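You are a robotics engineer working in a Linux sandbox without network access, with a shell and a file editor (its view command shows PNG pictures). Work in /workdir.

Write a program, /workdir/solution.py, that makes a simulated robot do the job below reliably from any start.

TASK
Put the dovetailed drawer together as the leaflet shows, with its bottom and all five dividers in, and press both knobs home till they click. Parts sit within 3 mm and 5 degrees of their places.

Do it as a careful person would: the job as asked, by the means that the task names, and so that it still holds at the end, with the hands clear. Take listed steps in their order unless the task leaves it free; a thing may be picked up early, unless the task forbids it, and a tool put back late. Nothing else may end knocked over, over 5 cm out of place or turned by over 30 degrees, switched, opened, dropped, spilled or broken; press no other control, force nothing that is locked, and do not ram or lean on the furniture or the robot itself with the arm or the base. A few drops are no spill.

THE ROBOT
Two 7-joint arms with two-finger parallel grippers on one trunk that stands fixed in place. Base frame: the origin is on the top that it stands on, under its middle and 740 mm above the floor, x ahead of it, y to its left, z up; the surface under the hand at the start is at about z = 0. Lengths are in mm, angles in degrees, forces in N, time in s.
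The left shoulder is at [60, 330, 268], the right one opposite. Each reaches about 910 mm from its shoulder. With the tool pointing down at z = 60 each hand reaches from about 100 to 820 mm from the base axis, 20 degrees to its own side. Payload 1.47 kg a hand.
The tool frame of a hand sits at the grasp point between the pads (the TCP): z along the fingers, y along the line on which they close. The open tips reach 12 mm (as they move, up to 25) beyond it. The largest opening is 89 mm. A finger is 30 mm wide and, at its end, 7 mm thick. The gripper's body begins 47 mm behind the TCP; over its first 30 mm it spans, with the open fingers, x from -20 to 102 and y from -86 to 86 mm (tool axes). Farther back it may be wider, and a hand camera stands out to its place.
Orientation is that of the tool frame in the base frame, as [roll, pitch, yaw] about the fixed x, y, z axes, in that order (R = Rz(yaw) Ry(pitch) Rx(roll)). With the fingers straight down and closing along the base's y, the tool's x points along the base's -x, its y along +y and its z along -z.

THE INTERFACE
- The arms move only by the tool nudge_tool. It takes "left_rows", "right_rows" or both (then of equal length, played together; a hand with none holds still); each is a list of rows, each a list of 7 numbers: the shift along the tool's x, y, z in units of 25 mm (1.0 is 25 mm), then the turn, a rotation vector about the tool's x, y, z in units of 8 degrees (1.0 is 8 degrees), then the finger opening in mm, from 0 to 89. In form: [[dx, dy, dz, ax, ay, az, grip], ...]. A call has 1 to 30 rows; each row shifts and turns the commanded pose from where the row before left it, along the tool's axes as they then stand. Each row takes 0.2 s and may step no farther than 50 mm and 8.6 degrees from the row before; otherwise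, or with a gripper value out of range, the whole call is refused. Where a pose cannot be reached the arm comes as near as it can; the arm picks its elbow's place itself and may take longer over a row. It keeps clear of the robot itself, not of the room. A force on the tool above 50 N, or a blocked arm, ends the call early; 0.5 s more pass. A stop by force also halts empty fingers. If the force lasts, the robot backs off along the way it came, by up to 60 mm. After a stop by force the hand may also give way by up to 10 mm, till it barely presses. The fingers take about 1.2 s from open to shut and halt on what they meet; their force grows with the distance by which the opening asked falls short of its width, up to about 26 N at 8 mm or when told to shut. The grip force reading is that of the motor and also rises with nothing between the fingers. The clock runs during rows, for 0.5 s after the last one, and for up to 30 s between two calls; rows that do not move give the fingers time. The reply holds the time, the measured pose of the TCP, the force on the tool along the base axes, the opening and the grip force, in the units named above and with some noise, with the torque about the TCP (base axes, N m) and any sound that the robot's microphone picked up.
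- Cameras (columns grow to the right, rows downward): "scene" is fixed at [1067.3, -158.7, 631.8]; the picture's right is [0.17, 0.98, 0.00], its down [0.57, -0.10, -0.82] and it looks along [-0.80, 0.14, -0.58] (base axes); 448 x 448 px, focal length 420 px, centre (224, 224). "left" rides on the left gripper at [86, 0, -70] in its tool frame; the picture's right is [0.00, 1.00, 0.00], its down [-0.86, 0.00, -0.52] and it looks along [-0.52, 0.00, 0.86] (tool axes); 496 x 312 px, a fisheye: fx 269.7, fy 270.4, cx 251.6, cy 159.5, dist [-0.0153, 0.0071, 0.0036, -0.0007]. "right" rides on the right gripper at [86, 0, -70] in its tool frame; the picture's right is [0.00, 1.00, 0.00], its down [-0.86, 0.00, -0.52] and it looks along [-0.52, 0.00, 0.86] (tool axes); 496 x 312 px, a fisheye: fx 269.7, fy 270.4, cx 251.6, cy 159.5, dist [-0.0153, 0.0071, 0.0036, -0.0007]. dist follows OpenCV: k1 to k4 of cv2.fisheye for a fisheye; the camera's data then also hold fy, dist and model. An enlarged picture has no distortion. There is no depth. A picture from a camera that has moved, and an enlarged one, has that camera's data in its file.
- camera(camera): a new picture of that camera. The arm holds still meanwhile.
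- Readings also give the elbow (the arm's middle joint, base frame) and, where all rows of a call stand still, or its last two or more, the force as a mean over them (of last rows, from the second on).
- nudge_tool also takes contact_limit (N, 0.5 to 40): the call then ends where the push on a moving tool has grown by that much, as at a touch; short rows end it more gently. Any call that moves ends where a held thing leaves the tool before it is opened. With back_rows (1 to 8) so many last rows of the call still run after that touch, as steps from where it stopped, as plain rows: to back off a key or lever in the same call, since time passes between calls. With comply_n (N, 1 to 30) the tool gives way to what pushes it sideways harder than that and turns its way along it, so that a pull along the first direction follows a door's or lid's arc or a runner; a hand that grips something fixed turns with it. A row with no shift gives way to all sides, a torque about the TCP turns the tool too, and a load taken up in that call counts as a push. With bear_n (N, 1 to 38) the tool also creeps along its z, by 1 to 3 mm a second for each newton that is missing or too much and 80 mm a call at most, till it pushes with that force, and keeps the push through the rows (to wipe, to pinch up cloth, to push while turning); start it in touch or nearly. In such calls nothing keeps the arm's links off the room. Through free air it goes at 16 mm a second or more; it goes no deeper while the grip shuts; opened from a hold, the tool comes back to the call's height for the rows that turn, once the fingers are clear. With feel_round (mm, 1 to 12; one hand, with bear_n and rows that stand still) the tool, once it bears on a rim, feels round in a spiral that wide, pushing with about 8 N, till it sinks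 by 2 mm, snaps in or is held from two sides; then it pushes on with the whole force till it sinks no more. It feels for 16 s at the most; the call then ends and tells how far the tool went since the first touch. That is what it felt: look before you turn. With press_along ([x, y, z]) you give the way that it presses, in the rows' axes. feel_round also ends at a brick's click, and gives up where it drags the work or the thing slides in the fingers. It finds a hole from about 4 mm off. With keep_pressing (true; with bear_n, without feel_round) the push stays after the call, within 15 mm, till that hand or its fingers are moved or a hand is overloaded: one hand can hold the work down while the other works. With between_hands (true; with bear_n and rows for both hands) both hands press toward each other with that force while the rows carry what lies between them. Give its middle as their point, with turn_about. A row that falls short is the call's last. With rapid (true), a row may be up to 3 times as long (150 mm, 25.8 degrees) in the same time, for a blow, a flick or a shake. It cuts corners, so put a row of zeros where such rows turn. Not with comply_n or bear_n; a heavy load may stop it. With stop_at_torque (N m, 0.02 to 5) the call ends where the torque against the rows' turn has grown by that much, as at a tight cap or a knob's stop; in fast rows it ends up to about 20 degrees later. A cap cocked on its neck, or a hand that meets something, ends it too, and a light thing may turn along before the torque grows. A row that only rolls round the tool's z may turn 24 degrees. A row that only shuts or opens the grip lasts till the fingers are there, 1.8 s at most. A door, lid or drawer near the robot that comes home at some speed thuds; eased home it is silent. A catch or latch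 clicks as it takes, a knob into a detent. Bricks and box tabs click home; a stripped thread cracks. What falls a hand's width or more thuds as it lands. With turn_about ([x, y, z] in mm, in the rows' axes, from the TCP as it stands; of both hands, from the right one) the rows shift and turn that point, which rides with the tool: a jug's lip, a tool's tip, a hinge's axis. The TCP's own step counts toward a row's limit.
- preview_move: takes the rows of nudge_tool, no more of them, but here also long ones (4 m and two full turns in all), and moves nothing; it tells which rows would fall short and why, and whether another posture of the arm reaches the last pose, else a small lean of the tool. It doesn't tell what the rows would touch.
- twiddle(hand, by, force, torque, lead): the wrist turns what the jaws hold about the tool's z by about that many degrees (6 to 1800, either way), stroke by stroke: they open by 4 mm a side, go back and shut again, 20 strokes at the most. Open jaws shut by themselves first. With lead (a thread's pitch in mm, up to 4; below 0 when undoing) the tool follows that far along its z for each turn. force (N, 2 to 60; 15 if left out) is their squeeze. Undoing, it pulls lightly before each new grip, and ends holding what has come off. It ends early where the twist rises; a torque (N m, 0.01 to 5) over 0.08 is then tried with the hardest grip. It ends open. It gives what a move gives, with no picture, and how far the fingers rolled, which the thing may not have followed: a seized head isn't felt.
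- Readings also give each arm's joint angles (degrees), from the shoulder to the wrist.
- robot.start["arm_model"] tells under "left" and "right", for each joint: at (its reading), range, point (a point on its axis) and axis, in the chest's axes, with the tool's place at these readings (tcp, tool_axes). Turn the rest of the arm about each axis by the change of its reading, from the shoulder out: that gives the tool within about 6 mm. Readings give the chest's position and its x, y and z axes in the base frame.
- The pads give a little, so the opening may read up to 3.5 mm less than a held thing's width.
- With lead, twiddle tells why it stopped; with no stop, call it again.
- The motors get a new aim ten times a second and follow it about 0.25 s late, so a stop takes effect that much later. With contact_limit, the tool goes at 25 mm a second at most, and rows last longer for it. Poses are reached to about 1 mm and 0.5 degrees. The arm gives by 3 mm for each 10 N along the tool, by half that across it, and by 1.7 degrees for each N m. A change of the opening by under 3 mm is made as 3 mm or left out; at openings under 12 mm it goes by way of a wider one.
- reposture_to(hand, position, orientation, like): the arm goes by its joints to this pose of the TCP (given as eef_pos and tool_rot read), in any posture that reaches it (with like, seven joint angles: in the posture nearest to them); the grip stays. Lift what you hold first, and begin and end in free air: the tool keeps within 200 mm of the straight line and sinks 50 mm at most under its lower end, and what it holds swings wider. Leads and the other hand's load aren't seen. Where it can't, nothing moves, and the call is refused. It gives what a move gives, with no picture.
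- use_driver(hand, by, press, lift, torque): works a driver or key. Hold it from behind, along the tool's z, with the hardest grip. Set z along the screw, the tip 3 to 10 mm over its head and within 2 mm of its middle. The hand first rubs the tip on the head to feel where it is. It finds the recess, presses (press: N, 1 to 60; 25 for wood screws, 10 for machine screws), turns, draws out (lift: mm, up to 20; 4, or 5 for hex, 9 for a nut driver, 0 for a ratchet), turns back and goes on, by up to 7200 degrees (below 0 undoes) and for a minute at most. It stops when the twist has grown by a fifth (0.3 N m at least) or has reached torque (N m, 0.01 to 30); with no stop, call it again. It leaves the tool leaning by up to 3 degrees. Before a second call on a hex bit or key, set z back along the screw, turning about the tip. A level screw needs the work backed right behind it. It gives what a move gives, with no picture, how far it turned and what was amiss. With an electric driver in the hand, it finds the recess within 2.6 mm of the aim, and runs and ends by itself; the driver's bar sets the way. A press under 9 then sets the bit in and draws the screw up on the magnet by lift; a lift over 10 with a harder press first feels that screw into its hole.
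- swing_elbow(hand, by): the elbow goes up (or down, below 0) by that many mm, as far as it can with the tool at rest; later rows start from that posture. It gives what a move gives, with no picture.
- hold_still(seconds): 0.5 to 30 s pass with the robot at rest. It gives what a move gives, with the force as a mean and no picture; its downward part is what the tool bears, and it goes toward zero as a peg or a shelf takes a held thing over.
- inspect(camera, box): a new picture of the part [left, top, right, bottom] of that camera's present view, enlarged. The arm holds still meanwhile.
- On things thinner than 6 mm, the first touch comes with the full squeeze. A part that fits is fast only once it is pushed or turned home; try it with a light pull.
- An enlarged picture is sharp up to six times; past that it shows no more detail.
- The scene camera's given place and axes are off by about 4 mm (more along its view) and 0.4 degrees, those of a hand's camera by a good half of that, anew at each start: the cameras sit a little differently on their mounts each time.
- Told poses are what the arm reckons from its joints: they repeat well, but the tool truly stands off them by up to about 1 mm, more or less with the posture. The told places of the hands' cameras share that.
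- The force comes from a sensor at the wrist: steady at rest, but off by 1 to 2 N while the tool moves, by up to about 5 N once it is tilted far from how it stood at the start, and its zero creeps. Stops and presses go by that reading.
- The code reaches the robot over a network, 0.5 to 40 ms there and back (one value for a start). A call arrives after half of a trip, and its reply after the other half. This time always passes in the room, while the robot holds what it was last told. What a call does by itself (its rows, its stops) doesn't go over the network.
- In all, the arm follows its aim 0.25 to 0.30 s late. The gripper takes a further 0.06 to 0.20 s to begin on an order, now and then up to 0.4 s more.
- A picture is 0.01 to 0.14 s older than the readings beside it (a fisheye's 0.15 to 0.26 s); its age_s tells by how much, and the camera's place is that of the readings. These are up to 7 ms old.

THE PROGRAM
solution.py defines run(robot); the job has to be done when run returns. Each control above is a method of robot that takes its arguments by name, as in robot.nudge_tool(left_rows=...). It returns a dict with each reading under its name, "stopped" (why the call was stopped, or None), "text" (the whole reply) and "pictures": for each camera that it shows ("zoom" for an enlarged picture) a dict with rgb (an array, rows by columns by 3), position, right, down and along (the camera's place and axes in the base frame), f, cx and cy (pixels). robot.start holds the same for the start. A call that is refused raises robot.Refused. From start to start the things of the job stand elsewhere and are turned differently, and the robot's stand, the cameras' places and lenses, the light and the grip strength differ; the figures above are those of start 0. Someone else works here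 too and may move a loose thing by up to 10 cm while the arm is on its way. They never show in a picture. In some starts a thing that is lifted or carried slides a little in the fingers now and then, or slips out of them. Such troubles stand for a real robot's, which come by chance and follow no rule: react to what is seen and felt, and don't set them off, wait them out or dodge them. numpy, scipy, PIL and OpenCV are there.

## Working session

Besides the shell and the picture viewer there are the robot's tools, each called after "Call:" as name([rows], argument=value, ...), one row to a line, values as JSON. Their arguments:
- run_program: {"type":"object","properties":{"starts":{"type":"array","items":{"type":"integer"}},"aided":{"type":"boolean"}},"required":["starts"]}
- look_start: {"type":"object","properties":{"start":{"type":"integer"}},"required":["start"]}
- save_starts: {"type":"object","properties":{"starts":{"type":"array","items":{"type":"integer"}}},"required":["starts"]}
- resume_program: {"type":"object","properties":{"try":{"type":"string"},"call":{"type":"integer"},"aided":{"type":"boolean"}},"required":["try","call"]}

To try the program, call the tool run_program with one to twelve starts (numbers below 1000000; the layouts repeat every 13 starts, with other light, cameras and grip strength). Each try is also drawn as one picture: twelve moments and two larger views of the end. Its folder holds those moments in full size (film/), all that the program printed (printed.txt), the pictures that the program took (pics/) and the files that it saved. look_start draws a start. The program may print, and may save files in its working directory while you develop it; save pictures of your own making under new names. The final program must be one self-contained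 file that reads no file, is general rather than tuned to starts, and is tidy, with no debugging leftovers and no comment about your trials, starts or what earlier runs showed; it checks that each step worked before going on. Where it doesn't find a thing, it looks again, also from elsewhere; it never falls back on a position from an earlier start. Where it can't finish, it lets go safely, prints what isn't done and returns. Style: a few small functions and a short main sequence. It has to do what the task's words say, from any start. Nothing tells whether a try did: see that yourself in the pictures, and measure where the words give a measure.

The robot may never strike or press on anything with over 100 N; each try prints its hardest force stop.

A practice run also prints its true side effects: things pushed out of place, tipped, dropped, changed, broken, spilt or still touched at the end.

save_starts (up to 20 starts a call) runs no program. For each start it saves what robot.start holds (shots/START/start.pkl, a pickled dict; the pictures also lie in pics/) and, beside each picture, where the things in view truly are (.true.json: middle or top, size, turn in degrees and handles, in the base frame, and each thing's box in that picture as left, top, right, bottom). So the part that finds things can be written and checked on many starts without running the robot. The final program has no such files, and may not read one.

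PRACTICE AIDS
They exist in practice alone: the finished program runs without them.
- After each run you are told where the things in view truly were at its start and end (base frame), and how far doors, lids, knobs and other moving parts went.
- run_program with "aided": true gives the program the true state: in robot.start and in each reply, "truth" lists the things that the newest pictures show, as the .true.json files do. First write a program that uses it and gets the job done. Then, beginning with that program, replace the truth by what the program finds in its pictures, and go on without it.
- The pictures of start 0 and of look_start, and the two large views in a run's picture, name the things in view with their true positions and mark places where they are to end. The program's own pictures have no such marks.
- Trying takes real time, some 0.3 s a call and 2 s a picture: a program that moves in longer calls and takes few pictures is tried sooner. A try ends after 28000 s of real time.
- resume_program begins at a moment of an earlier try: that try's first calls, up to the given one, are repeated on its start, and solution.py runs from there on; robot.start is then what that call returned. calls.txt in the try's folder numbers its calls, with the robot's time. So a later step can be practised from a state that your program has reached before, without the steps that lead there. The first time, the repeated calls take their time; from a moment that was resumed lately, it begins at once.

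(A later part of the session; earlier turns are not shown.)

```bash
cd /workdir && cat src/e_arm.py src/f_ground.py src/g_cell.py
```

```text
def tip_reach(opening):
    """How far the fingertips reach beyond the TCP."""
    return np.interp(opening, (25, 40, 60, 89), (25, 24.1, 20.8, 12.4))


def hand_shape(opening):
    """Balls (x, y, z, radius) and boxes that cover a hand, in its tool frame."""
    y, tip, knuckle = opening / 2, tip_reach(opening), np.interp(opening, (0, 36, 89), (44, 60, 79))
    balls = [(0, 0, -70, 24), (86, 0, -70, 24), (55, 0, -95, 24), (-55, 0, -110, 24)]
    boxes = [((-22, -52, -150), (22, 52, -47))]
    for s in (-1, 1):
        balls += [(x, s * (y + out), tip - z, r) for x in (-10, 0, 10) for out, z, r in ((3.5, 4, 4), (6, 16, 7), (6, 29, 7))]
        balls += [(0, s * (y + 12), tip - 46, 14), (0, s * (y + 26), tip - 63, 14), (0, s * knuckle, -43 - y ** 2 / 73, 12)]
        balls += [(-9, s * 39, -60, 15), (9, s * 39, -60, 15), (0, s * 30, -75, 24), (0, s * 15, -105, 42)]
        boxes += [np.sort([(-17, s * (y - 1.5), tip + 2), (17, s * (y + 10), tip - 42)], 0),
                  np.sort([(-12, s * y, tip - 4), (12, s * (y + 17), -50)], 0)]
    return np.array(balls), np.array(boxes)


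def spacing(a, b):
    """All distances between two stacks of point sets."""
    return np.sqrt(abs((a ** 2).sum(2)[:, :, None] - 2 * a @ b.transpose(0, 2, 1) + (b ** 2).sum(2)[:, None]))


AWAY = pose(120, 0, 40)  # a step out of the narrow places between the shoulders
ASIDE = "aside"  # stands for the posture of an arm that will make way


class Arm:
    """One arm with its hand and camera: its readings, its moves and what they would run into."""

    def __init__(self, cell, name):
        start = cell.robot.start
        self.cell, self.name, self.hand = cell, name, Body(name)
        self.held, self.watching, self.clicked = None, False, False
        self.home, self.homes, self.refused = None, [], []
        self.chain = Chain(start["arm_model"][name], np.array(start["chest position"]))
        self.read(start)
        self.aim, self.grip = self.hand.local, min(89, self.opening)
        self.mount = inv(self.hand.local) @ camera_pose(start["pictures"][name])
        self.camera = Body("camera", local=self.mount, parent=self.hand)
        self.camera.table_tones = []
        self.witness = Body("witness", parent=self.camera)  # the camera as it stands for the other arm's reckoning
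        _, shoulder, upper, elbow, _, wrist, flange = self.chain.point
        inward, bend = np.array([0, -np.sign(shoulder[1]), 0]), flange - (0, 0, 97)
        foot, neck, forearm = shoulder * (1, 1, 0) + (9, 0, 0), shoulder + (0, 0, 110), wrist - (0, 0, 262)
        tubes = [(0, foot + (0, 0, 20), foot + (0, 0, 50), 74, 2), (0, foot + (0, 0, 95), foot, 66, 1),
                 (0, shoulder * (1, 1, 0.53), shoulder - (0, 0, 70), 56, 2), (0, shoulder - 18 * inward, shoulder, 56, 1),
                 (1, shoulder + 73 * inward, neck + 73 * inward, 54, 3), (1, neck, upper - (0, 0, 60), 52, 3),
                 (2, elbow + 20 * inward, elbow - 62 * inward, 55, 2),
                 (3, (elbow + forearm) / 2 - 64 * inward, forearm - 64 * inward, 53, 2), (3, forearm, wrist - (0, 0, 90), 50, 4),
                 (4, wrist - (0, 0, 70) - 45 * inward, wrist - 55 * inward, 47, 2),
                 (5, wrist + 15 * inward, bend - (0, 0, 10), 48, 2), (5, bend + (0, 0, 45), flange, 48, 2)]
        self.link = np.array([link for link, _, _, _, n in tubes for _ in range(n)])
        self.tubes = np.array([(*p, r) for _, a, b, r, n in tubes for p in np.linspace(a, b, n)])

    def read(self, reply):
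        get = lambda key: np.array(reply[f"{self.name}_{key}"])
        self.hand.local = pose(*get("eef_pos"), *get("tool_rot"))
        self.q, self.opening = get("joint angles"), float(get("opening"))
        self.force, self.torque = get("ft_force"), 1000 * get("ft_torque")
        self.hand.boxes = hand_shape(self.opening)[1]

    @property
    def other(self):
        return next(arm for arm in self.cell.arms if arm is not self)

    def balls(self, q, opening, load=None):
        """Centres and radii of balls that cover the arm in each posture, with the part that it carries."""
        hand = hand_shape(opening)[0]
        if load is not None:
            hand = np.vstack([hand, np.insert(apply(load.local, load.points[::7]), 3, 3, axis=1)])
        balls = np.vstack([self.tubes, hand])
        M = self.chain.links(q)[:, np.r_[self.link, [7] * len(hand)]]
        return np.einsum("nbij,bj->nbi", M[..., :3, :3], balls[:, :3]) + M[..., :3, 3], balls[:, 3]

    def clashes(self, q, opening, load=None, bodies=None, other_q=None, margin=8, swung=True):
        """How badly each posture runs into known things, the robot itself and the unknown. A swing needs more room."""
        centres, radii = self.balls(q, opening, load)
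        link = np.r_[self.link, [7] * (len(radii) - len(self.link))]
        folded = (spacing(centres[:, link > 3], centres[:, link < 2]) - radii[link < 2] - radii[link > 3, None]).min((1, 2))
        centres, radii = centres[:, link > 1], radii[link > 1]
        room = np.full(centres.shape[:2], 1e3)
        for body in self.cell.bodies if bodies is None else bodies:
            if body.rides(self.hand) or body is self.other.hand:
                continue
            local = apply(inv(body.world()), centres)
            for low, high in body.boxes:
                out = np.maximum(low - local, local - high)
                room = np.minimum(room, norm(np.maximum(out, 0), axis=2) + np.minimum(out.max(2), 0) - radii)
        postures = self.other.homes if other_q is ASIDE else np.array([self.other.q if other_q is None else other_q])
        theirs, sizes = self.other.balls(postures, self.other.opening)
        n = len(self.tubes) if other_q is ASIDE else None
        sizes[3:] += 9
        apart = np.max([(spacing(centres, balls[None, :n]) - sizes[:n] - radii[:, None]).min((1, 2)) for balls in theirs], 0)
        own = np.min([folded - 5, apart - 5, (norm(centres[..., :2], axis=2) - radii).min(1) - 20], 0)
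        return np.array([(np.maximum(margin - room, 0) ** 2 / 25 + np.maximum(2 - room, 0) ** 2).sum(1),
                         np.maximum(30 * swung - own, 0) ** 2 / 4 ** swung + np.clip(20 - own, 0, 20) ** 2 / 25,
                         self.cell.ground.risk(centres, radii + margin - 8)])

    def clash(self, q, opening, **scene):
        return self.clashes(q, opening, **scene).sum(0)

    def lowness(self, q):
        """The cost of coming down to where a loose thing may have been moved."""
        centres, radii = self.balls(q, self.opening, self.held)
        return np.clip(120 - (centres[..., 2] - radii)[:, len(self.tubes):].min(1), 0, 60) / 3

    def plan(self, poses, opening, **scene):
        """The cost and the postures of the best way to lead the tool through these poses, to one that it can swing to."""
        q, ok = self.chain.solve(poses[0], np.vstack([self.chain.seeds(poses[0]), self.q]))
        q, path, worst, best = q[ok], [], 0, (1e4, None)
        legs = [[poses[0]] + [T for A, B in zip(poses, poses[1:]) for T in between(A, B, 50, 15)]]
        for leg in legs + [between(poses[-1], AWAY @ poses[-1], 50, 15)] * (len(poses) > 1) if ok.any() else ():
            for T in leg:
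                q, ok = self.chain.solve(T, q, 6)
                failed = 1e4 * ~ok + sum(35 * (abs(q - bad).max(1) < 20) for bad in self.refused[-5:])
                worst = np.maximum(worst, failed + self.chain.strain(q) + self.clash(q, opening, swung=False, **scene))
                path.append(q)
            cost = np.maximum(worst, self.clash(q, opening, **scene))
            k = np.argmin(cost + abs(q - self.q).max(1) / 400)
            if best[1] is None or cost[k] < best[0] - 5:
                best = cost[k], np.array(path)[:, k]
            if best[0] < worst.min() + 5:
                break
        return best

    def stations(self, ends, rng):
        """The two end postures, and a cloud of others about them, above them and toward the resting postures."""
        tools = self.chain.links(ends)[:, 7]
        lifted = [self.chain.solve(pose(x, 0, z) @ tools, ends, 15)[0] for x, z in product((0, 120), (100, 250))]
        anchors = np.vstack([ends, ends, ends, *lifted, self.homes])
        a, b = anchors[rng.integers(len(anchors), size=(2, 400))]
        cloud = a + (b - a) * rng.uniform(size=(400, 1)) + rng.normal(size=(400, 7)) * rng.uniform(0, 30, (400, 1))
        return np.vstack([anchors[4:], np.clip(cloud, *self.chain.range.T)])

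    def route(self, goal, attempt=0):
        """Postures to pass through, straight in the joints, to come to the goal clear of everything; or None."""
        ends = np.array([self.q, goal])
        clashes = lambda q: np.vstack([self.clashes(q, self.opening, self.held, margin=30), self.lowness(q)])
        allowed = clashes(ends)

        def excess(q):
            nearness = np.maximum(1 - spacing(q[None], ends[None]) / 40, 0)
            return np.maximum(clashes(q) - (allowed[:, None] * nearness).max(2), 0).sum(0)

        along = lambda a, b: excess(np.linspace(a, b, int(norm(b - a) / 5) + 3)).max()
        if not attempt and along(*ends) < 1:
            return ends
        nodes = self.stations(ends, np.random.default_rng(attempt))
        price = (excess(nodes) + self.chain.strain(nodes) / 2) * (np.arange(len(nodes)) > 1)
        weights, checked, best = (spacing(nodes[None], nodes[None])[0] / 100) ** 2 + 0.6 + price, {}, (np.inf, None)
        weights[0, 1] += 50 * attempt
        for _ in range(120):
            before, legs = dijkstra(weights, indices=0, return_predecessors=True)[1], [(1, 1)]
            while legs[0][0]:
                legs.insert(0, (before[legs[0][0]], legs[0][0]))
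            fresh = [leg for leg in legs[:-1] if leg not in checked]
            for leg in fresh:
                checked[leg] = along(*nodes[list(leg)])
                weights[leg] += checked[leg]
            best = min(best, (sum(checked[leg] for leg in legs[:-1]), nodes[[a for a, _ in legs]]), key=lambda entry: entry[0])
            if not fresh or best[0] < 1:
                break
        return best[1] if best[0] < 40 else None

    def swing(self, goal):
        """Go by the joints to a posture; where the robot refuses a leg, try another route. Returns whether it got there."""
        self.watching, away = False, self.chain.solve(AWAY @ self.aim, self.q[None], 10)[0][0]
        if np.subtract(*self.clash(np.array([self.q, away]), self.opening, bodies=[])) > 15:
            self.move(AWAY @ self.aim)
        for attempt in range(3):
            way, leg = self.route(goal, attempt), 30 if attempt else 70
            if way is not None and all(self.take_posture(q) for a, b in zip(way, way[1:])
                                       for q in np.linspace(a, b, int(abs(b - a).max() // leg) + 2)[1:]):
                return True
        self.refused.append(goal)
        return False

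    def take_posture(self, q):
        T = self.chain.links(q[None])[0, 7]
        try:
            reply = self.cell.call("reposture_to", hand=self.name, position=T[:3, 3].tolist(),
                                   orientation=angles_of(T), like=q.tolist())
        except self.cell.robot.Refused:
            return False
        self.aim = self.hand.local if reply["stopped"] else T
        self.check_hold()
        if reply["stopped"]:
            raise Trouble(f"the {self.name} arm was stopped: {reply['stopped']}")
        return True

    def move(self, *poses, step=30, turn=6, grip=None, wait=0, **options):
        """Lead the tool straight through these poses. Returns False if a touch ended the move."""
        self.grip = self.grip if grip is None else grip
        path = [self.aim] + [T for A, B in zip((self.aim, *poses), poses) for T in between(A, B, step, turn)]
        path += path[-1:] * wait
        shifts = [inv(A) @ B for A, B in zip(path, path[1:])]
        rows = [[*(S[:3, 3] / 25).tolist(), *(np.degrees(turn_of(S[:3, :3])) / 8).tolist(), self.grip] for S in shifts]
        for first in range(0, len(rows), 30):
            reply = self.cell.call("nudge_tool", **{f"{self.name}_rows": rows[first:first + 30]}, **options)
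            goal = path[min(first + 30, len(rows))]
            self.clicked |= any(sound in str(reply.get("heard")) for sound in ("snap", "click"))
            if "contact_limit" in options and "out of reach" in reply["text"]:
                self.refused.append(self.q)
            stopped = reply["stopped"] or gap(goal, self.hand.local)[0] > 12
            self.aim = self.hand.local if stopped or "bear_n" in options else goal
            self.check_hold()
            if stopped:
                return False
        return True

    def check_hold(self):
        if self.held and self.opening < 1.5:
            part, self.held = self.held, None
            part.attach(None)
            raise Trouble(f"the {part.name} has slipped out of the {self.name} hand")

    def steer(self, T, point=(0, 0, 0), along=(0, 0, 1)):
        """Go to a pose, till a point of the tool is on the line through its place. Returns the offset of the aim."""
        offset = np.zeros(3)
        for tolerance in (0.4, 0.5, 0.6, 0.7, 0.8, 0.8):
            self.move(pose(*offset) @ T, step=15, turn=3)
            miss = apply(T, point) - apply(self.hand.local, point)
            if norm(np.cross(miss, along)) < tolerance:
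                break
            offset = np.clip(offset + 0.5 * miss, -1.5, 1.5)
        return self.aim @ inv(T)

    def look(self, *spots, camera=None):
        """Views from the hand's camera: the whole picture, and an enlarged one for each (point, width) in it."""
        def view(picture):
            hands = {self.hand: camera_pose(picture) @ inv(self.mount), self.other.hand: self.other.hand.local}
            return View(picture, camera or self.camera, hands)

        self.cell.call("hold_still", seconds=0.5)
        views = [view(self.cell.robot.camera(camera=self.name)["pictures"][self.name])]
        whole, frame = views[0], np.array(views[0].tones.shape[1::-1])
        for point, width in (spot for spot in spots if whole.inside(whole.project([spot[0]]), -20)[0]):
            half = np.clip(width / 2 * whole.picture["f"] / norm(apply(whole.frame(), point)), 40, frame[1] / 2)
            middle = np.clip(whole.project([point])[0], half, frame - half)
            box = [*(middle - half).tolist(), *(middle + half).tolist()]
            views.append(view(self.cell.robot.inspect(camera=self.name, box=box)["pictures"]["zoom"]))
        return views

    def scan(self):
        """A wide view to search in."""
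        balls = [ball for arm in self.cell.arms for ball in zip(arm.balls(arm.q[None], 0)[0][0], arm.tubes[:, 3].clip(0, 56) - 5)]
        return self.look()[0].prepare([self.cell.stand, self.hand, self.other.hand], balls)


# ---------------------------------------------------------------- the table and what stands on it

class Ground:
    """How high things may stand over each spot: a place is empty if the table or the floor shows through it."""

    CELL, TALL = 10, 280
    CORNER = np.array([-300, -800, 0])
    SPOTS = np.stack(np.meshgrid(np.arange(-300, 900, 10), np.arange(-800, 800, 10), 0, indexing="ij"), -1)[:, :, 0]

    def __init__(self, room, views=(), known=()):
        self.height = np.full(self.SPOTS.shape[:2], float(self.TALL))
        top, floor = np.zeros((2, *self.height.shape))
        beside = self.under(known, 18)
        for view in views:
            warmth, behind = view.warmth(), view.covered(known, 7)
            clear, known_clear = (ndimage.binary_opening((warmth < 0.11) | mask, iterations=2) for mask in (False, behind))
            for z in (0, 15, 30, 45, 60, 80, 100, 130, 160, 200, 240):
                empty = self.lookup(view, clear + 0.4 * known_clear, z) > np.where(beside, 0.2, 0.7)
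                self.height[empty & (self.height > z)] = z
            top += self.lookup(view, (abs(warmth) < 0.15) | behind, 0)
            floor += self.lookup(view, warmth < -0.28, 0)
        self.table = (top > 0.5) & (floor < 0.5)
        solid = np.arange(0, 420, self.CELL) < self.height[..., None]
        self.field = self.CELL * (ndimage.distance_transform_edt(~solid) - 0.5
                                  - np.minimum(ndimage.distance_transform_edt(solid), 3))
        around = self.SPOTS[ndimage.binary_dilation(ndimage.binary_opening(self.table, iterations=2), iterations=7)]
        outline = cv2.convexHull(((np.vstack([room, around]) - self.CORNER)[:, 1::-1] / self.CELL).astype(np.int32))
        inside = cv2.fillConvexPoly(np.zeros(top.shape, np.uint8), outline, 1) | (floor > 0.5)
        self.walls = self.CELL * (ndimage.distance_transform_edt(inside) - ndimage.distance_transform_edt(1 - inside))

    def under(self, bodies, margin):
        """The spots that lie under these bodies, or no more than the margin beside them."""
        mask = np.zeros(self.height.shape, bool)
        for body in bodies:
            local = apply(inv(body.world()), self.SPOTS + body.world()[:3, 3] * (0, 0, 1))[..., :2]
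            for low, high in body.boxes:
                mask |= ((local > low[:2] - margin) & (local < high[:2] + margin)).all(-1)
        return mask

    def lookup(self, view, image, z):
        pixels = view.project((self.SPOTS + (0, 0, z)).reshape(-1, 3)).reshape(*self.height.shape, 2)
        return sample(image.astype(np.float32), pixels, cv2.BORDER_CONSTANT)

    def at(self, grid, points):
        cells = np.moveaxis((points - self.CORNER) / self.CELL, -1, 0)[:grid.ndim]
        return ndimage.map_coordinates(grid.astype(float, copy=False), cells, order=1, mode="nearest")

    def risk(self, centres, radii):
        """The cost of balls that reach into places not seen to be empty, or to where a wall may be."""
        depth = radii - np.minimum(self.at(self.field, centres), self.at(self.walls, centres))
        return (np.maximum(depth, 0) ** 2 / 150 + (centres[..., 2] > 150) * np.maximum(depth - 20, 0) ** 2 / 20).sum(-1)


HOPELESS = 300


def looking(spot, yaw, dip=90):
    """The pose of an upright camera at the spot that looks along the yaw, so many degrees downward."""
    return pose(*spot, ry=dip - 90, rz=yaw) @ pose(rx=180, rz=-90)


class Cell:
    """The robot and all that it knows of its table."""

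    def __init__(self, robot):
        self.robot = robot
        self.arms = [Arm(self, "left"), Arm(self, "right")]
        self.stand = Body("stand", boxes=[((-70, -44, 0), (80, 44, 130)), ((-22, -22, 0), (22, 22, 900))])
        self.top = Body("table", boxes=[((-2000, -2000, -100), (2000, 2000, -3))])
        self.parts, self.views, self.close_views = [], [], []
        ring = np.array([(np.cos(a), np.sin(a), 0) for a in np.arange(12) * np.pi / 6])
        self.room = np.vstack([centre + radius * ring for arm in self.arms for centre, radius in
                               ((arm.chain.point[0], 200), (arm.aim[:3, 3], 130), (arm.chain.point[0] + (300, 0, 0), 130))])
        self.ground = Ground(self.room)
        self.choose_homes()

    @property
    def bodies(self):
        return self.parts + [self.stand, self.top] + [arm.hand for arm in self.arms]

    def call(self, tool, **arguments):
        reply = getattr(self.robot, tool)(**arguments)
        for arm in self.arms:
            arm.read(reply)
        return reply

    def choose_homes(self):
        """Give each arm its resting postures: the clear ones among some folded and some upright ones, turned outward."""
        homes = np.array([(-outward, -33, 0, 100, 0, 110, 0) for outward in (70, 45, 20, 0)]
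                         + [(-outward, -20, 0, 35, 0, 35, 0) for outward in (0, 60, 120, 165)], float)
        for arm in self.arms:
            cost = arm.clash(homes, 89, other_q=homes[0], margin=40)
            arm.homes = homes[cost < cost.min() + 3]
            arm.home = arm.homes[0]

    def rest(self, arm):
        """Swing an arm to its resting posture, after the other one if that is in the way; failing that, to a nearer one."""
        home = lambda a: abs(a.q - a.home).max() < 5 or a.swing(a.home)
        for posture in (arm.home, *arm.homes[np.argsort(norm(arm.homes - arm.q, axis=1))[:2]]):
            arm.home = posture
            if home(arm) or home(arm.other) and home(arm):
                return
        raise Trouble(f"the {arm.name} arm finds no way back")

    def make_way(self, arm, path, opening):
        """Rest the other arm where it leaves room for this one's path."""
        idle = arm.other
        hindrance = [arm.clashes(path, opening, bodies=[], other_q=home)[1].max() + k / 4 + (abs(home - idle.q).max() > 5)
                     for k, home in enumerate(idle.homes)]
        idle.home = idle.homes[np.argmin(hindrance)]
        self.rest(idle)

    def go(self, arm, poses, opening, alone=True, without=None):
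        """Swing an arm to the last of these poses, in a posture from which it can go back through them all."""
        bodies = [b for b in self.bodies if b is not without]
        for _ in range(3):
            cost, path = arm.plan(poses, opening, bodies=bodies, other_q=ASIDE)
            if cost < HOPELESS and alone and not arm.other.held:
                self.make_way(arm, path, opening)
            cost, path = arm.plan(poses, opening, bodies=bodies)
            if cost < HOPELESS and arm.swing(path[-1]):
                if gap(arm.aim, poses[-1])[0] < 10 or arm.move(poses[-1]):
                    return
                arm.refused.append(path[-1])
        raise Trouble(f"the {arm.name} arm finds no clear way")

    def gaze(self, arms, target, yaws, dips):
        """Bring the camera of one of these arms to look at a point, best along these yaws. Returns that arm, or None."""
        best = 15, None, None
        for off, dip, distance, roll in product((0, 25, -25, 50, -50), dips, (260, 340), (180, 0)):
            loss = abs(off) / 15 + (dip != dips[0]) + (distance - 260) / 60
            for arm, yaw in product(arms, yaws) if loss + 1 < best[0] else ():
                camera = looking(target, yaw + off, dip) @ pose(z=-distance, rz=roll) @ pose(rx=-8)
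                cost, path = arm.plan([camera @ inv(arm.mount)], 0, margin=28, other_q=None if arm.other.held else arm.other.home)
                if cost + loss < best[0] and arm.other.held:
                    way = arm.route(path[0])
                    cost += HOPELESS if way is None else 3 * (len(way) - 2)
                best = min(best, (cost + loss, arm, path), key=lambda entry: entry[0])
        _, arm, path = best
        if arm:
            if not arm.other.held:
                self.rest(arm.other)
            arm.move(grip=0, wait=1)
            if arm.swing(path[0]):
                return arm
            arm.swing(arm.home)

    def watch(self, arm, target, yaws):
        """Let the other hand's camera look on from the side at a point where this arm is about to work."""
        if self.gaze([arm.other], target, yaws, (30, 45)):
            arm.other.watching, arm.other.witness.local = True, np.eye(4)

    def survey(self):
        """Look down on the table from a net of places, going outward as far as the table is seen to go."""
        spots = [np.array([x, y, 450.0]) for x in (130, 330, 530) for y in range(-600, 700, 200)]
        self.views, self.close_views, near = [], [], np.indices((15, 15, 1)).reshape(3, -1).T * 10 - (70, 70, 0)
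        for arm in sorted(self.arms, key=lambda a: a.aim[2, 3]):
            arm.move(pose(z=max(0, 340 - arm.aim[2, 3])) @ arm.aim, grip=89, wait=1)
            self.views.append(arm.scan())
        self.rest(self.arms[1])
        for arm, side in zip(self.arms, (1, -1)):
            mine = [s for s in spots if s[1] * side >= 0 and norm(s[:2]) > 150]
            while True:
                self.ground = Ground(self.room, self.views, self.parts)
                ready = [s for s in mine if self.ground.at(self.ground.table, s + near).mean() > 0.25]
                if not ready:
                    break
                spot = min(ready, key=lambda s: norm(s - arm.camera.world()[:3, 3]))
                mine = [s for s in mine if s is not spot]
                facing = np.degrees(np.arctan2(*(spot - arm.chain.point[0])[1::-1]))
                plans = [arm.plan([looking(spot, facing + yaw) @ inv(arm.mount)], 89) for yaw in (0, 60, -60, 180)]
                cost, path = min(plans, key=lambda plan: plan[0])
                if cost < 12 and arm.swing(path[0]):
                    self.views.append(arm.scan())
            self.rest(arm)
```

```bash
cd /workdir && cat src/h_find.py src/i_job.py
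```

```text
# ---------------------------------------------------------------- finding the parts

SURE = 0.5  # the share of its edges that has to be seen of a part
LOST = pose(x=-3000)
PITCH = 3
SPOTS = np.stack(np.meshgrid(np.arange(-150, 800, PITCH), np.arange(-650, 750, PITCH), 0, indexing="ij"), -1)[:, :, 0]


def ends(part, height=1, T=None):
    """Spots for enlarged pictures of the part's ends, at this share of its height."""
    T = part.world() if T is None else T
    if part.name == "knob":
        return [(apply(T, (15, 0, 0)), 60)]
    length, _, top = part.size
    return [(point, 60) for point in apply(T, [(x, 0, top * height) for x in (15 - length / 2, length / 2 - 15)])]


def wood_at(views, z, known):
    """A map of where wood is at the height z: there it shows in nearly all the views."""
    total, worst, count = np.zeros((3, *SPOTS.shape[:2]), np.float32)
    for view in views:
        wood = np.maximum(np.clip((view.warmth() - 0.12) / 0.3, 0, 1), view.picture["rgb"][..., 0] > 250)
        pixels = view.project((SPOTS + (0, 0, z)).reshape(-1, 3)).reshape(*total.shape, 2)
        value = sample(wood.astype(np.float32), pixels)
        steep = norm(SPOTS - view.picture["position"], axis=2) < 1.6 * view.picture["position"][2]
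        seen = view.inside(pixels) & steep & ~np.isnan(value)
        doubt = np.where(seen, (1 - value) ** 2, 0)
        total, worst, count = total + doubt, np.maximum(worst, doubt), count + seen
    wood = np.clip(1 - (total - 0.5 * worst * (count > 4)) / np.sqrt(count + 1) * 2, 0, 1) * np.minimum(count / 2, 1)
    for part in known:
        local = apply(inv(part.world()), SPOTS + (0, 0, z))
        for low, high in part.boxes:
            wood[((local > low - 6) & (local < high + 6)).all(-1)] = 0
    return wood


def bars(wood, length, width, count):
    """Poses of the strips in the map that are most like a lone bar of this size."""
    reach = int(np.hypot(length, width) / 2 / PITCH) + 10
    cells = np.moveaxis(np.indices((2 * reach + 1, 2 * reach + 1, 1))[..., 0] - reach, 0, -1) * PITCH
    scores, half = [], np.array([length, width]) / 2
    for yaw in range(0, 180, 3):
        x, y = (abs(apply(pose(rz=-yaw), cells)[..., :2]) - half).transpose(2, 0, 1)
        zones = ((x < -4) & (y < -1), 1), ((x < 0) & (abs(y - 12) < 3), -0.7), ((abs(x - 14) < 9) & (y < -1), -0.4)
        scores.append(cv2.filter2D(wood, -1, sum(zone * weight / zone.sum() for zone, weight in zones)))
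    best, yaws, found = np.max(scores, 0), np.argmax(scores, 0) * 3, []
    while len(found) < count and best.max() > 0.25:
        peak = np.unravel_index(np.argmax(best), best.shape)
        found.append(pose(*SPOTS[peak], rz=yaws[peak]))
        best[(abs(apply(inv(found[-1]), SPOTS)[..., :2]) < half + (0, 9)).all(-1)] = 0
    return found


def blobs(wood, count):
    """Poses of the patches in the map that are most like a lone thing of a knob's size."""
    score = ndimage.gaussian_filter(wood, 6 / PITCH) - 1.5 * ndimage.gaussian_filter(wood, 20 / PITCH)
    peaks = (score == ndimage.maximum_filter(score, 9)) & (score > 0.08)
    return [pose(*spot) for spot in SPOTS[peaks][np.argsort(-score[peaks])[:count]]]


def rests(part, fallen):
    """The ways in which the part may rest, as (pose, a height at which it shows as a bar, that bar's width)."""
    _, thickness, height = part.size
    if fallen:
        return [(pose(0, side * height / 2, thickness / 2, rx=side * 90), thickness, height) for side in (1, -1)]
    return [(pose(z=12), height, 10) if thickness < 6 else (np.eye(4), height - 12, 10)]


def guesses(cell, views, part, fallen):
    """Where the part may be by the wood in the views, each as (level place, its pose on that place)."""
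    known = [p for p in cell.parts if not p.rides(part)]
    if part.name == "knob":
        return [(T @ pose(rz=yaw), Knob.LYING) for T in blobs(wood_at(views, 12, known), 8) for yaw in range(0, 360, 45)]
    lead = next((p for p in cell.parts if p.parent is part), part)
    middle = apply(lead.local, lead.middle)
    ways = rests(part, fallen) if lead is part else [(pose(y=-middle[1]), middle[2] + lead.size[2] / 2 - 12, 10)]
    return [(T @ pose(rz=flip), rest) for rest, z, width in ways
            for T in bars(wood_at(views, z, known), lead.size[0], width, 5) for flip in (0, 180)]


Trial = namedtuple("Trial", "part local pivot share weight put_off", defaults=[0, 0, False])


def try_out(cell, views, trial, search, rise=0):
    """Fit a part that is not yet found from a trial pose; rise is how unsure its height is."""
    part = trial.part
    part.local, part.pivot = trial.local, trial.pivot
    near = sorted(views, key=lambda view: norm(view.picture["position"] - trial.local[:3, 3]))[:8]
    unsure = (4, 4, rise, 0, 0, 15) if part.name == "knob" else (5, 4, rise, 0, 0, 2)
    found = np.hstack(list(fit(near, cell.bodies, {part: unsure}, search).values()))
    middles = [apply(p.world(), p.middle) for p in cell.parts if p.rides(part) and len(p.points)]
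    found &= not any(body.holds(middles, 5) for body in cell.parts if not body.rides(part) and len(body.points))
    local, part.local = raised(part.local, trial.local[2, 3] - part.local[2, 3]), LOST
    return trial._replace(local=local, share=share(found), weight=weight(found))


def locate(cell, parts, fallen=False, hunches=()):
    """Find these like parts in the wide views, and make sure of each from close by."""
    places = guesses(cell, cell.views, parts[0], fallen)
    trials = [Trial(part, T @ rest, rest) for part in parts for T, rest in places] + list(hunches)
    trials = [try_out(cell, cell.views, trial, 10) for trial in trials]
    for _ in range(4 + 2 * len(parts)):
        trials = [t for t in trials if t.part.local is LOST]
        best = max(trials, key=lambda t: t.share, default=None)
        if best is None or best.share < 0.25:
            break
        middle, yaw = apply(best.local, best.part.middle), yaw_of(best.local)
        here = [t for t in trials if norm(apply(t.local, t.part.middle) - middle) < 30]
        trials = [t for t in trials if not any(t is h for h in here)]
        arm = cell.gaze(cell.arms, middle, (yaw + 90, yaw - 90), (75, 55))
        if not arm and not best.put_off:
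            trials += [t._replace(share=t.share / 2, put_off=True) for t in here]
            continue
        close = arm.look(*ends(best.part, T=best.local)) if arm else cell.views
        results = sorted((try_out(cell, close, t, 6, 3) for t in here), key=lambda t: -t.weight)
        best = results[0]
        results += [try_out(cell, close, best._replace(part=p), 4, 3) for p in parts if p.local is LOST]
        results += [try_out(cell, close, best._replace(local=pose(x, y) @ best.local), 6, 3)
                    for x, y in product((-9, 0, 9), repeat=2) if 0.4 < best.share < 0.75]
        print("LOCATE", best.part.name, middle[:2], round(best.share, 2), [f"{t.part.name[0]} {t.share:.2f} {t.weight:.0f}" for t in results[:3] + results[len(here):]])
        best = max(results, key=lambda t: t.weight)
        if best.share > (0.7 if best.part.name == "knob" else 0.6):
            best.part.local, best.part.pivot = best.local, best.pivot
            cell.close_views += close if arm else []


def calibrate(cell, boards):
    """Find how the cameras truly sit on the hands, from the same boards seen from many places."""
    free = {board: (2, 2, 0, 0, 0, 1) for board in boards if board.parent is None and board.local is not LOST}
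    if free:
        free.update({arm.camera: (2.5, 2.5, 5, 0.3, 0.3, 0.3) for arm in cell.arms})
        fit(cell.views + cell.close_views, cell.bodies, free, 6)


# ---------------------------------------------------------------- the drawer and where to build it

TILT = 40


class Kit:
    """The parts of the drawer, each with its seat in the drawer."""

    def __init__(self):
        self.drawer = Body("drawer", (232, 18, 62), local=LOST)
        self.front, self.back = make_front(), make_back()
        self.sides = [make_side("left side", -1), make_side("right side", 1)]
        self.rack, (self.bottom, *self.dividers) = make_rack()
        self.knobs = [Knob(), Knob()]
        self.boards = [self.front, *self.sides, self.back]
        self.parts = self.boards + [self.rack, self.bottom] + self.dividers + self.knobs
        seats = [pose(y=-9)] + [pose(x, SIDE_Y, rz=90) for x in (-SIDE_X, SIDE_X)] + [pose(0, BACK_Y, 12), None]
        seats += [pose(0, 0, 10, rx=-90)] + [pose(0, y, 12) for y in LONG_Y]
        seats += [pose(SHORT_X[k], np.mean(LONG_Y), 12, rz=90) for k in (1, 0, 2)]
        seats += [pose(x, -35.5, HOLE_Z, rz=90) for x in (-HOLE_X, HOLE_X)]
        for part, seat in zip(self.parts, seats):
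            part.seat = seat
            part.local = LOST if part.parent is None else part.local


def grasps(part):
    """Tool poses on the part with which it can be set in; the end of a board that lies under the camera stays in view."""
    if part.name == "knob":
        return holds(part)[:1]
    length, _, height = part.size
    shift = 0 if part.name == "front" else max(0, length / 2 - 76)
    depth = {"front": 31, "long divider": 18, "short divider": 18}.get(part.name, 22)
    flips = (0,) if "side" in part.name else (0, 180)
    return [pose(rz=flip) @ pose(-shift, 0, height + 25 - depth) @ DOWN for flip in flips]


def knob_holds():
    """Tool poses on a lying knob: upright by its head, then leaning by its head, by its two ends and by its peg."""
    leans = list(product((25, -25, 42, -42), (0, 22, -22), (0, 180)))
    ways = [(0, 12.9, 0, flip, -3, 14.6) for flip in (0, 180)]
    ways += [(0, 12.9, lean, flip + skew, -8 * np.sign(lean), 16) for lean, skew, flip in leans]
    ways += [(10.5, 8.5, lean, 90 + flip + skew, -9 * np.sign(lean), 18.5 + abs(lean) / 18) for lean, skew, flip in leans]
    ways += [(22.5, 2.3, 66, skew, -15, 25) for skew in (0, 12, -12, 24, -24)]
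    return [inv(Knob.LYING) @ pose(x, 0, z, ry=lean, rz=yaw) @ pose(shift, 0, height) @ DOWN for x, z, lean, yaw, shift, height in ways]


def holds(part):
    """Tool poses on the part with which it can be taken from above, as it now stands or lies."""
    if part.name == "knob":
        return knob_holds()
    length, thickness, height = part.size
    found = grasps(part) + [pose(z=height, rx=180) @ grasp for grasp in grasps(part)]
    for end, face, flip in product((-1, 1), (90, -90), (0, 180)) if height < 80 else ():
        over = max(tip_reach(height) + 0.7 - thickness / 2, 18)
        found.append(pose(end * (length / 2 - 18), 0, height / 2, rx=face) @ pose(z=over, rz=flip) @ DOWN)
    return [hold for hold in found if (part.world() @ hold)[2, 2] < -0.68]


def span(part, hold):
    """The part's width between the fingers."""
    if part.name == "knob":
        return 37.7 if abs(hold[0, 1]) > 0.7 else 12.5 if hold[0, 3] > 20 else 25
    return part.size[1 if abs(hold[1, 1]) > 0.7 else 2]


def seats(part):
    """The poses in the drawer that are equally right for the part."""
    alike = part.name not in ("front", "left side", "right side", "knob")
    return [part.seat, part.seat @ pose(rz=180)] if alike else [part.seat]


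def tilted(site, angle):
    """The drawer's pose when it is tipped over the outer lower edge of its front."""
    return site @ pose(y=-18) @ pose(rx=angle) @ pose(y=18)


def backing(x):
    """The pose of the shut fingers that stand behind the back."""
    return pose(x, BACK_Y + 22, 43, rz=-90) @ DOWN


def pressing(knob, before):
    """The pose of the shut fingers that stand so far before the head of a seated knob."""
    return knob.seat @ pose(-24.5 - before, 0, 12) @ DOWN


def way_in(site, part, seat, grasp):
    """The tool's poses from the part's seat outward."""
    if part.name == "bottom":
        return [tilted(site, TILT) @ pose(y=y) @ seat @ grasp for y in (0, 160)] + [
            tilted(site, TILT) @ pose(0, 175, 50) @ seat @ grasp]
    T = site @ seat @ grasp
    if part.name == "knob":
        out = site @ pose(y=-25) @ seat @ grasp
        return [T, out, raised(out, 110)]
    return [T, raised(T, 130)]


def backed_off(T):
    """The tool's pose well back along its axis, and well up."""
    return raised(T @ pose(z=-130), max(0, 100 + 130 * T[2, 2]))


def way_up(part, hold):
    """The tool's poses from a hold to where it is free of the part, and the opening for that way."""
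    T = part.world() @ hold
    return [T, T @ pose(z=-40) if part.name == "bottom" else backed_off(T)], span(part, hold) + (12 if part.name == "knob" else 18)


def helping(site, part, kit):
    """The ways in which the other hand can hold the drawer meanwhile, each as (poses, opening)."""
    if part.name == "bottom":
        holds = [kit.front.seat @ grasp for grasp in grasps(kit.front)]
        return [([tilted(site, TILT) @ T, site @ T, raised(site @ T, 130)], 36) for T in holds]
    if part.name == "knob":
        T = site @ backing(part.seat[0, 3])
        return [([T, raised(T, 130)], 0)]
    return []


def ways_to_pick(cell, part, bodies):
    """The usable holds of the part where it is, as (cost, arm, hold)."""
    others = [b for b in bodies if b is not part]
    picks = [(arm.plan(*way_up(part, hold), bodies=others, other_q=ASIDE)[0] + 20 * abs(hold[0, 1]), arm, hold)
             for arm in cell.arms for hold in holds(part)]
    return sorted((pick for pick in picks if pick[0] < HOPELESS), key=lambda pick: pick[0])


Way = namedtuple("Way", "cost picker hold arm grasp seat aid", defaults=[None] * 6)


def best_way(cell, kit, site, part, bodies, picks):
    """The cheapest way to bring the part to its seat, with the picker's own hold or passed to the other hand."""
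    best = Way(HOPELESS)
    for passed, (pick_cost, picker, hold), grasp in product((False, True), picks, grasps(part)):
        if passed:
            suits = part.name == "bottom" or part.name != "knob" and hold[:3, 2] @ grasp[:3, 2] < 0.5
        else:
            suits = np.less(gap(hold, grasp), (40, 40) if picker.held else (25, 12)).all()
        arm, grasp, pick_cost = (picker.other, grasp, pick_cost + 8) if passed else (picker, hold, pick_cost)
        if not suits or pick_cost + 2 > best.cost:
            continue
        aids = [(*arm.other.plan(poses, opening, bodies=[b for b in bodies if b not in (kit.front, kit.back)], other_q=ASIDE), poses)
                for poses, opening in helping(site, part, kit)] or [(0, [ASIDE], None)]
        aid_cost, aid_path, aid = min(aids, key=lambda a: a[0])
        for seat in seats(part) if pick_cost + aid_cost < best.cost else ():
            cost, _ = arm.plan(way_in(site, part, seat, grasp), part.size[1] + 6, bodies=bodies, other_q=aid_path[0])
            best = min(best, Way(pick_cost + aid_cost + cost, picker, hold, arm, grasp, seat, aid), key=lambda w: w.cost)
    return best


def free_room(cell, bodies):
    """A map of the distance to the table's edge, or to the nearest thing on it."""
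    ground = cell.ground
    free = ground.table & (ground.height < 20) & ~ground.under(bodies, 5)
    return ground.CELL * (ndimage.distance_transform_edt(free) - ndimage.distance_transform_edt(~free))


def choose_site(cell, kit):
    """A free place for the drawer at which the arms can do every step."""
    fixed = [cell.stand, cell.top, kit.rack]
    standing = [p for p in kit.parts if p is not kit.front and p not in kit.knobs]
    patch = lambda xs, ys: np.array([(x, y, 0) for x in xs for y in ys], float)
    foot, ahead = patch(np.linspace(-112, 112, 9), np.linspace(-18, 146, 7)), patch((-70, -35, 0, 35, 70), (-70, -45, 165))
    now, later = free_room(cell, standing), free_room(cell, [kit.rack])
    middles, ranked = patch(range(100, 600, 20), range(-400, 420, 20)), []
    for yaw in range(0, 360, 15):
        turn = pose(rz=yaw) @ pose(y=-64)
        room = cell.ground.at(now, middles[:, None] + apply(turn, foot)).min(1)
        spare = cell.ground.at(later, middles[:, None] + apply(turn, ahead)).min(1)
        knobs = sum((abs(apply(inv(turn), k.world()[:3, 3] - middles)[:, :2] - (0, 45)) < (145, 135)).all(1) for k in kit.knobs)
        wrists = [middles[:, None] + apply(turn, [(0, -s * 250 + 100, 0)]) for s in (1, -1)]
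        reach = [[abs(norm(w[:, 0, :2] - arm.chain.point[0, :2], axis=1) - 330) for arm in cell.arms] for w in wrists]
        strain = np.minimum(reach[0][0] + reach[1][1], reach[0][1] + reach[1][0])
        cost = np.maximum(35 - room, 0) / 4 + np.maximum(15 - spare, 0) / 5 + 2 * knobs + strain / 80
        ranked += [(c, pose(*m) @ turn) for c, m in zip(cost[room > 10], middles[room > 10])]
    checks = [kit.bottom, kit.knobs[0], kit.knobs[1], *kit.sides, kit.back, kit.dividers[0], kit.dividers[-1], kit.front]
    scene = {p: fixed + (standing if p in kit.boards[:3] else kit.dividers if p is kit.bottom else []) for p in checks}
    picks = {p: ways_to_pick(cell, p, fixed) for p in checks if p not in kit.knobs}
    picks.update({k: [(0, arm, grasps(k)[0]) for arm in cell.arms] for k in kit.knobs})
    best, tried = (np.inf, None), []
    for cost, site in sorted(ranked, key=lambda entry: entry[0]):
        if len(tried) == 14 or cost + 8 > best[0]:
            break
        if all(gap(site, T)[0] > 50 or gap(site, T)[1] > 25 for T in tried):
            tried.append(site)
            for part in checks:
                if cost < best[0] and picks[part]:
                    others = [b for b in scene[part] if b is not part]
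                    cost += best_way(cell, kit, site, part, others, picks[part]).cost - picks[part][0][0]
            best = min(best, (cost, site), key=lambda entry: entry[0])
    if best[1] is None:
        raise Trouble("there is no room to build the drawer")
    return best[1]


def take_stock(cell, kit):
    """Survey the table, and find the drawer and every part that is not in it."""
    holders = [body for body in (kit.drawer, kit.rack) if any(part.parent is body for part in kit.parts)]
    groups = [[body] for body in holders] + [[kit.front], [kit.back], kit.sides, [kit.bottom], kit.dividers[:2],
                                             kit.dividers[2:], kit.knobs]
    groups = [loose for group in groups if (loose := [part for part in group if part.parent is None])]
    hunches = [Trial(part, part.local, part.pivot) for group in groups for part in group if part.local is not LOST]
    for hunch in hunches:
        hunch.part.local = LOST
    cell.parts = kit.parts
    cell.survey()
    for fallen, group in product((False, True), groups):
        lost = [part for part in group if part.local is LOST]
        if lost:
            locate(cell, lost, fallen, [hunch for hunch in hunches if hunch.part in lost])
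            if lost[0] in (kit.front, *kit.sides) and not hunches:
                calibrate(cell, kit.boards + [kit.rack])
    cell.ground = Ground(cell.room, cell.views, kit.parts)
    cell.choose_homes()
```

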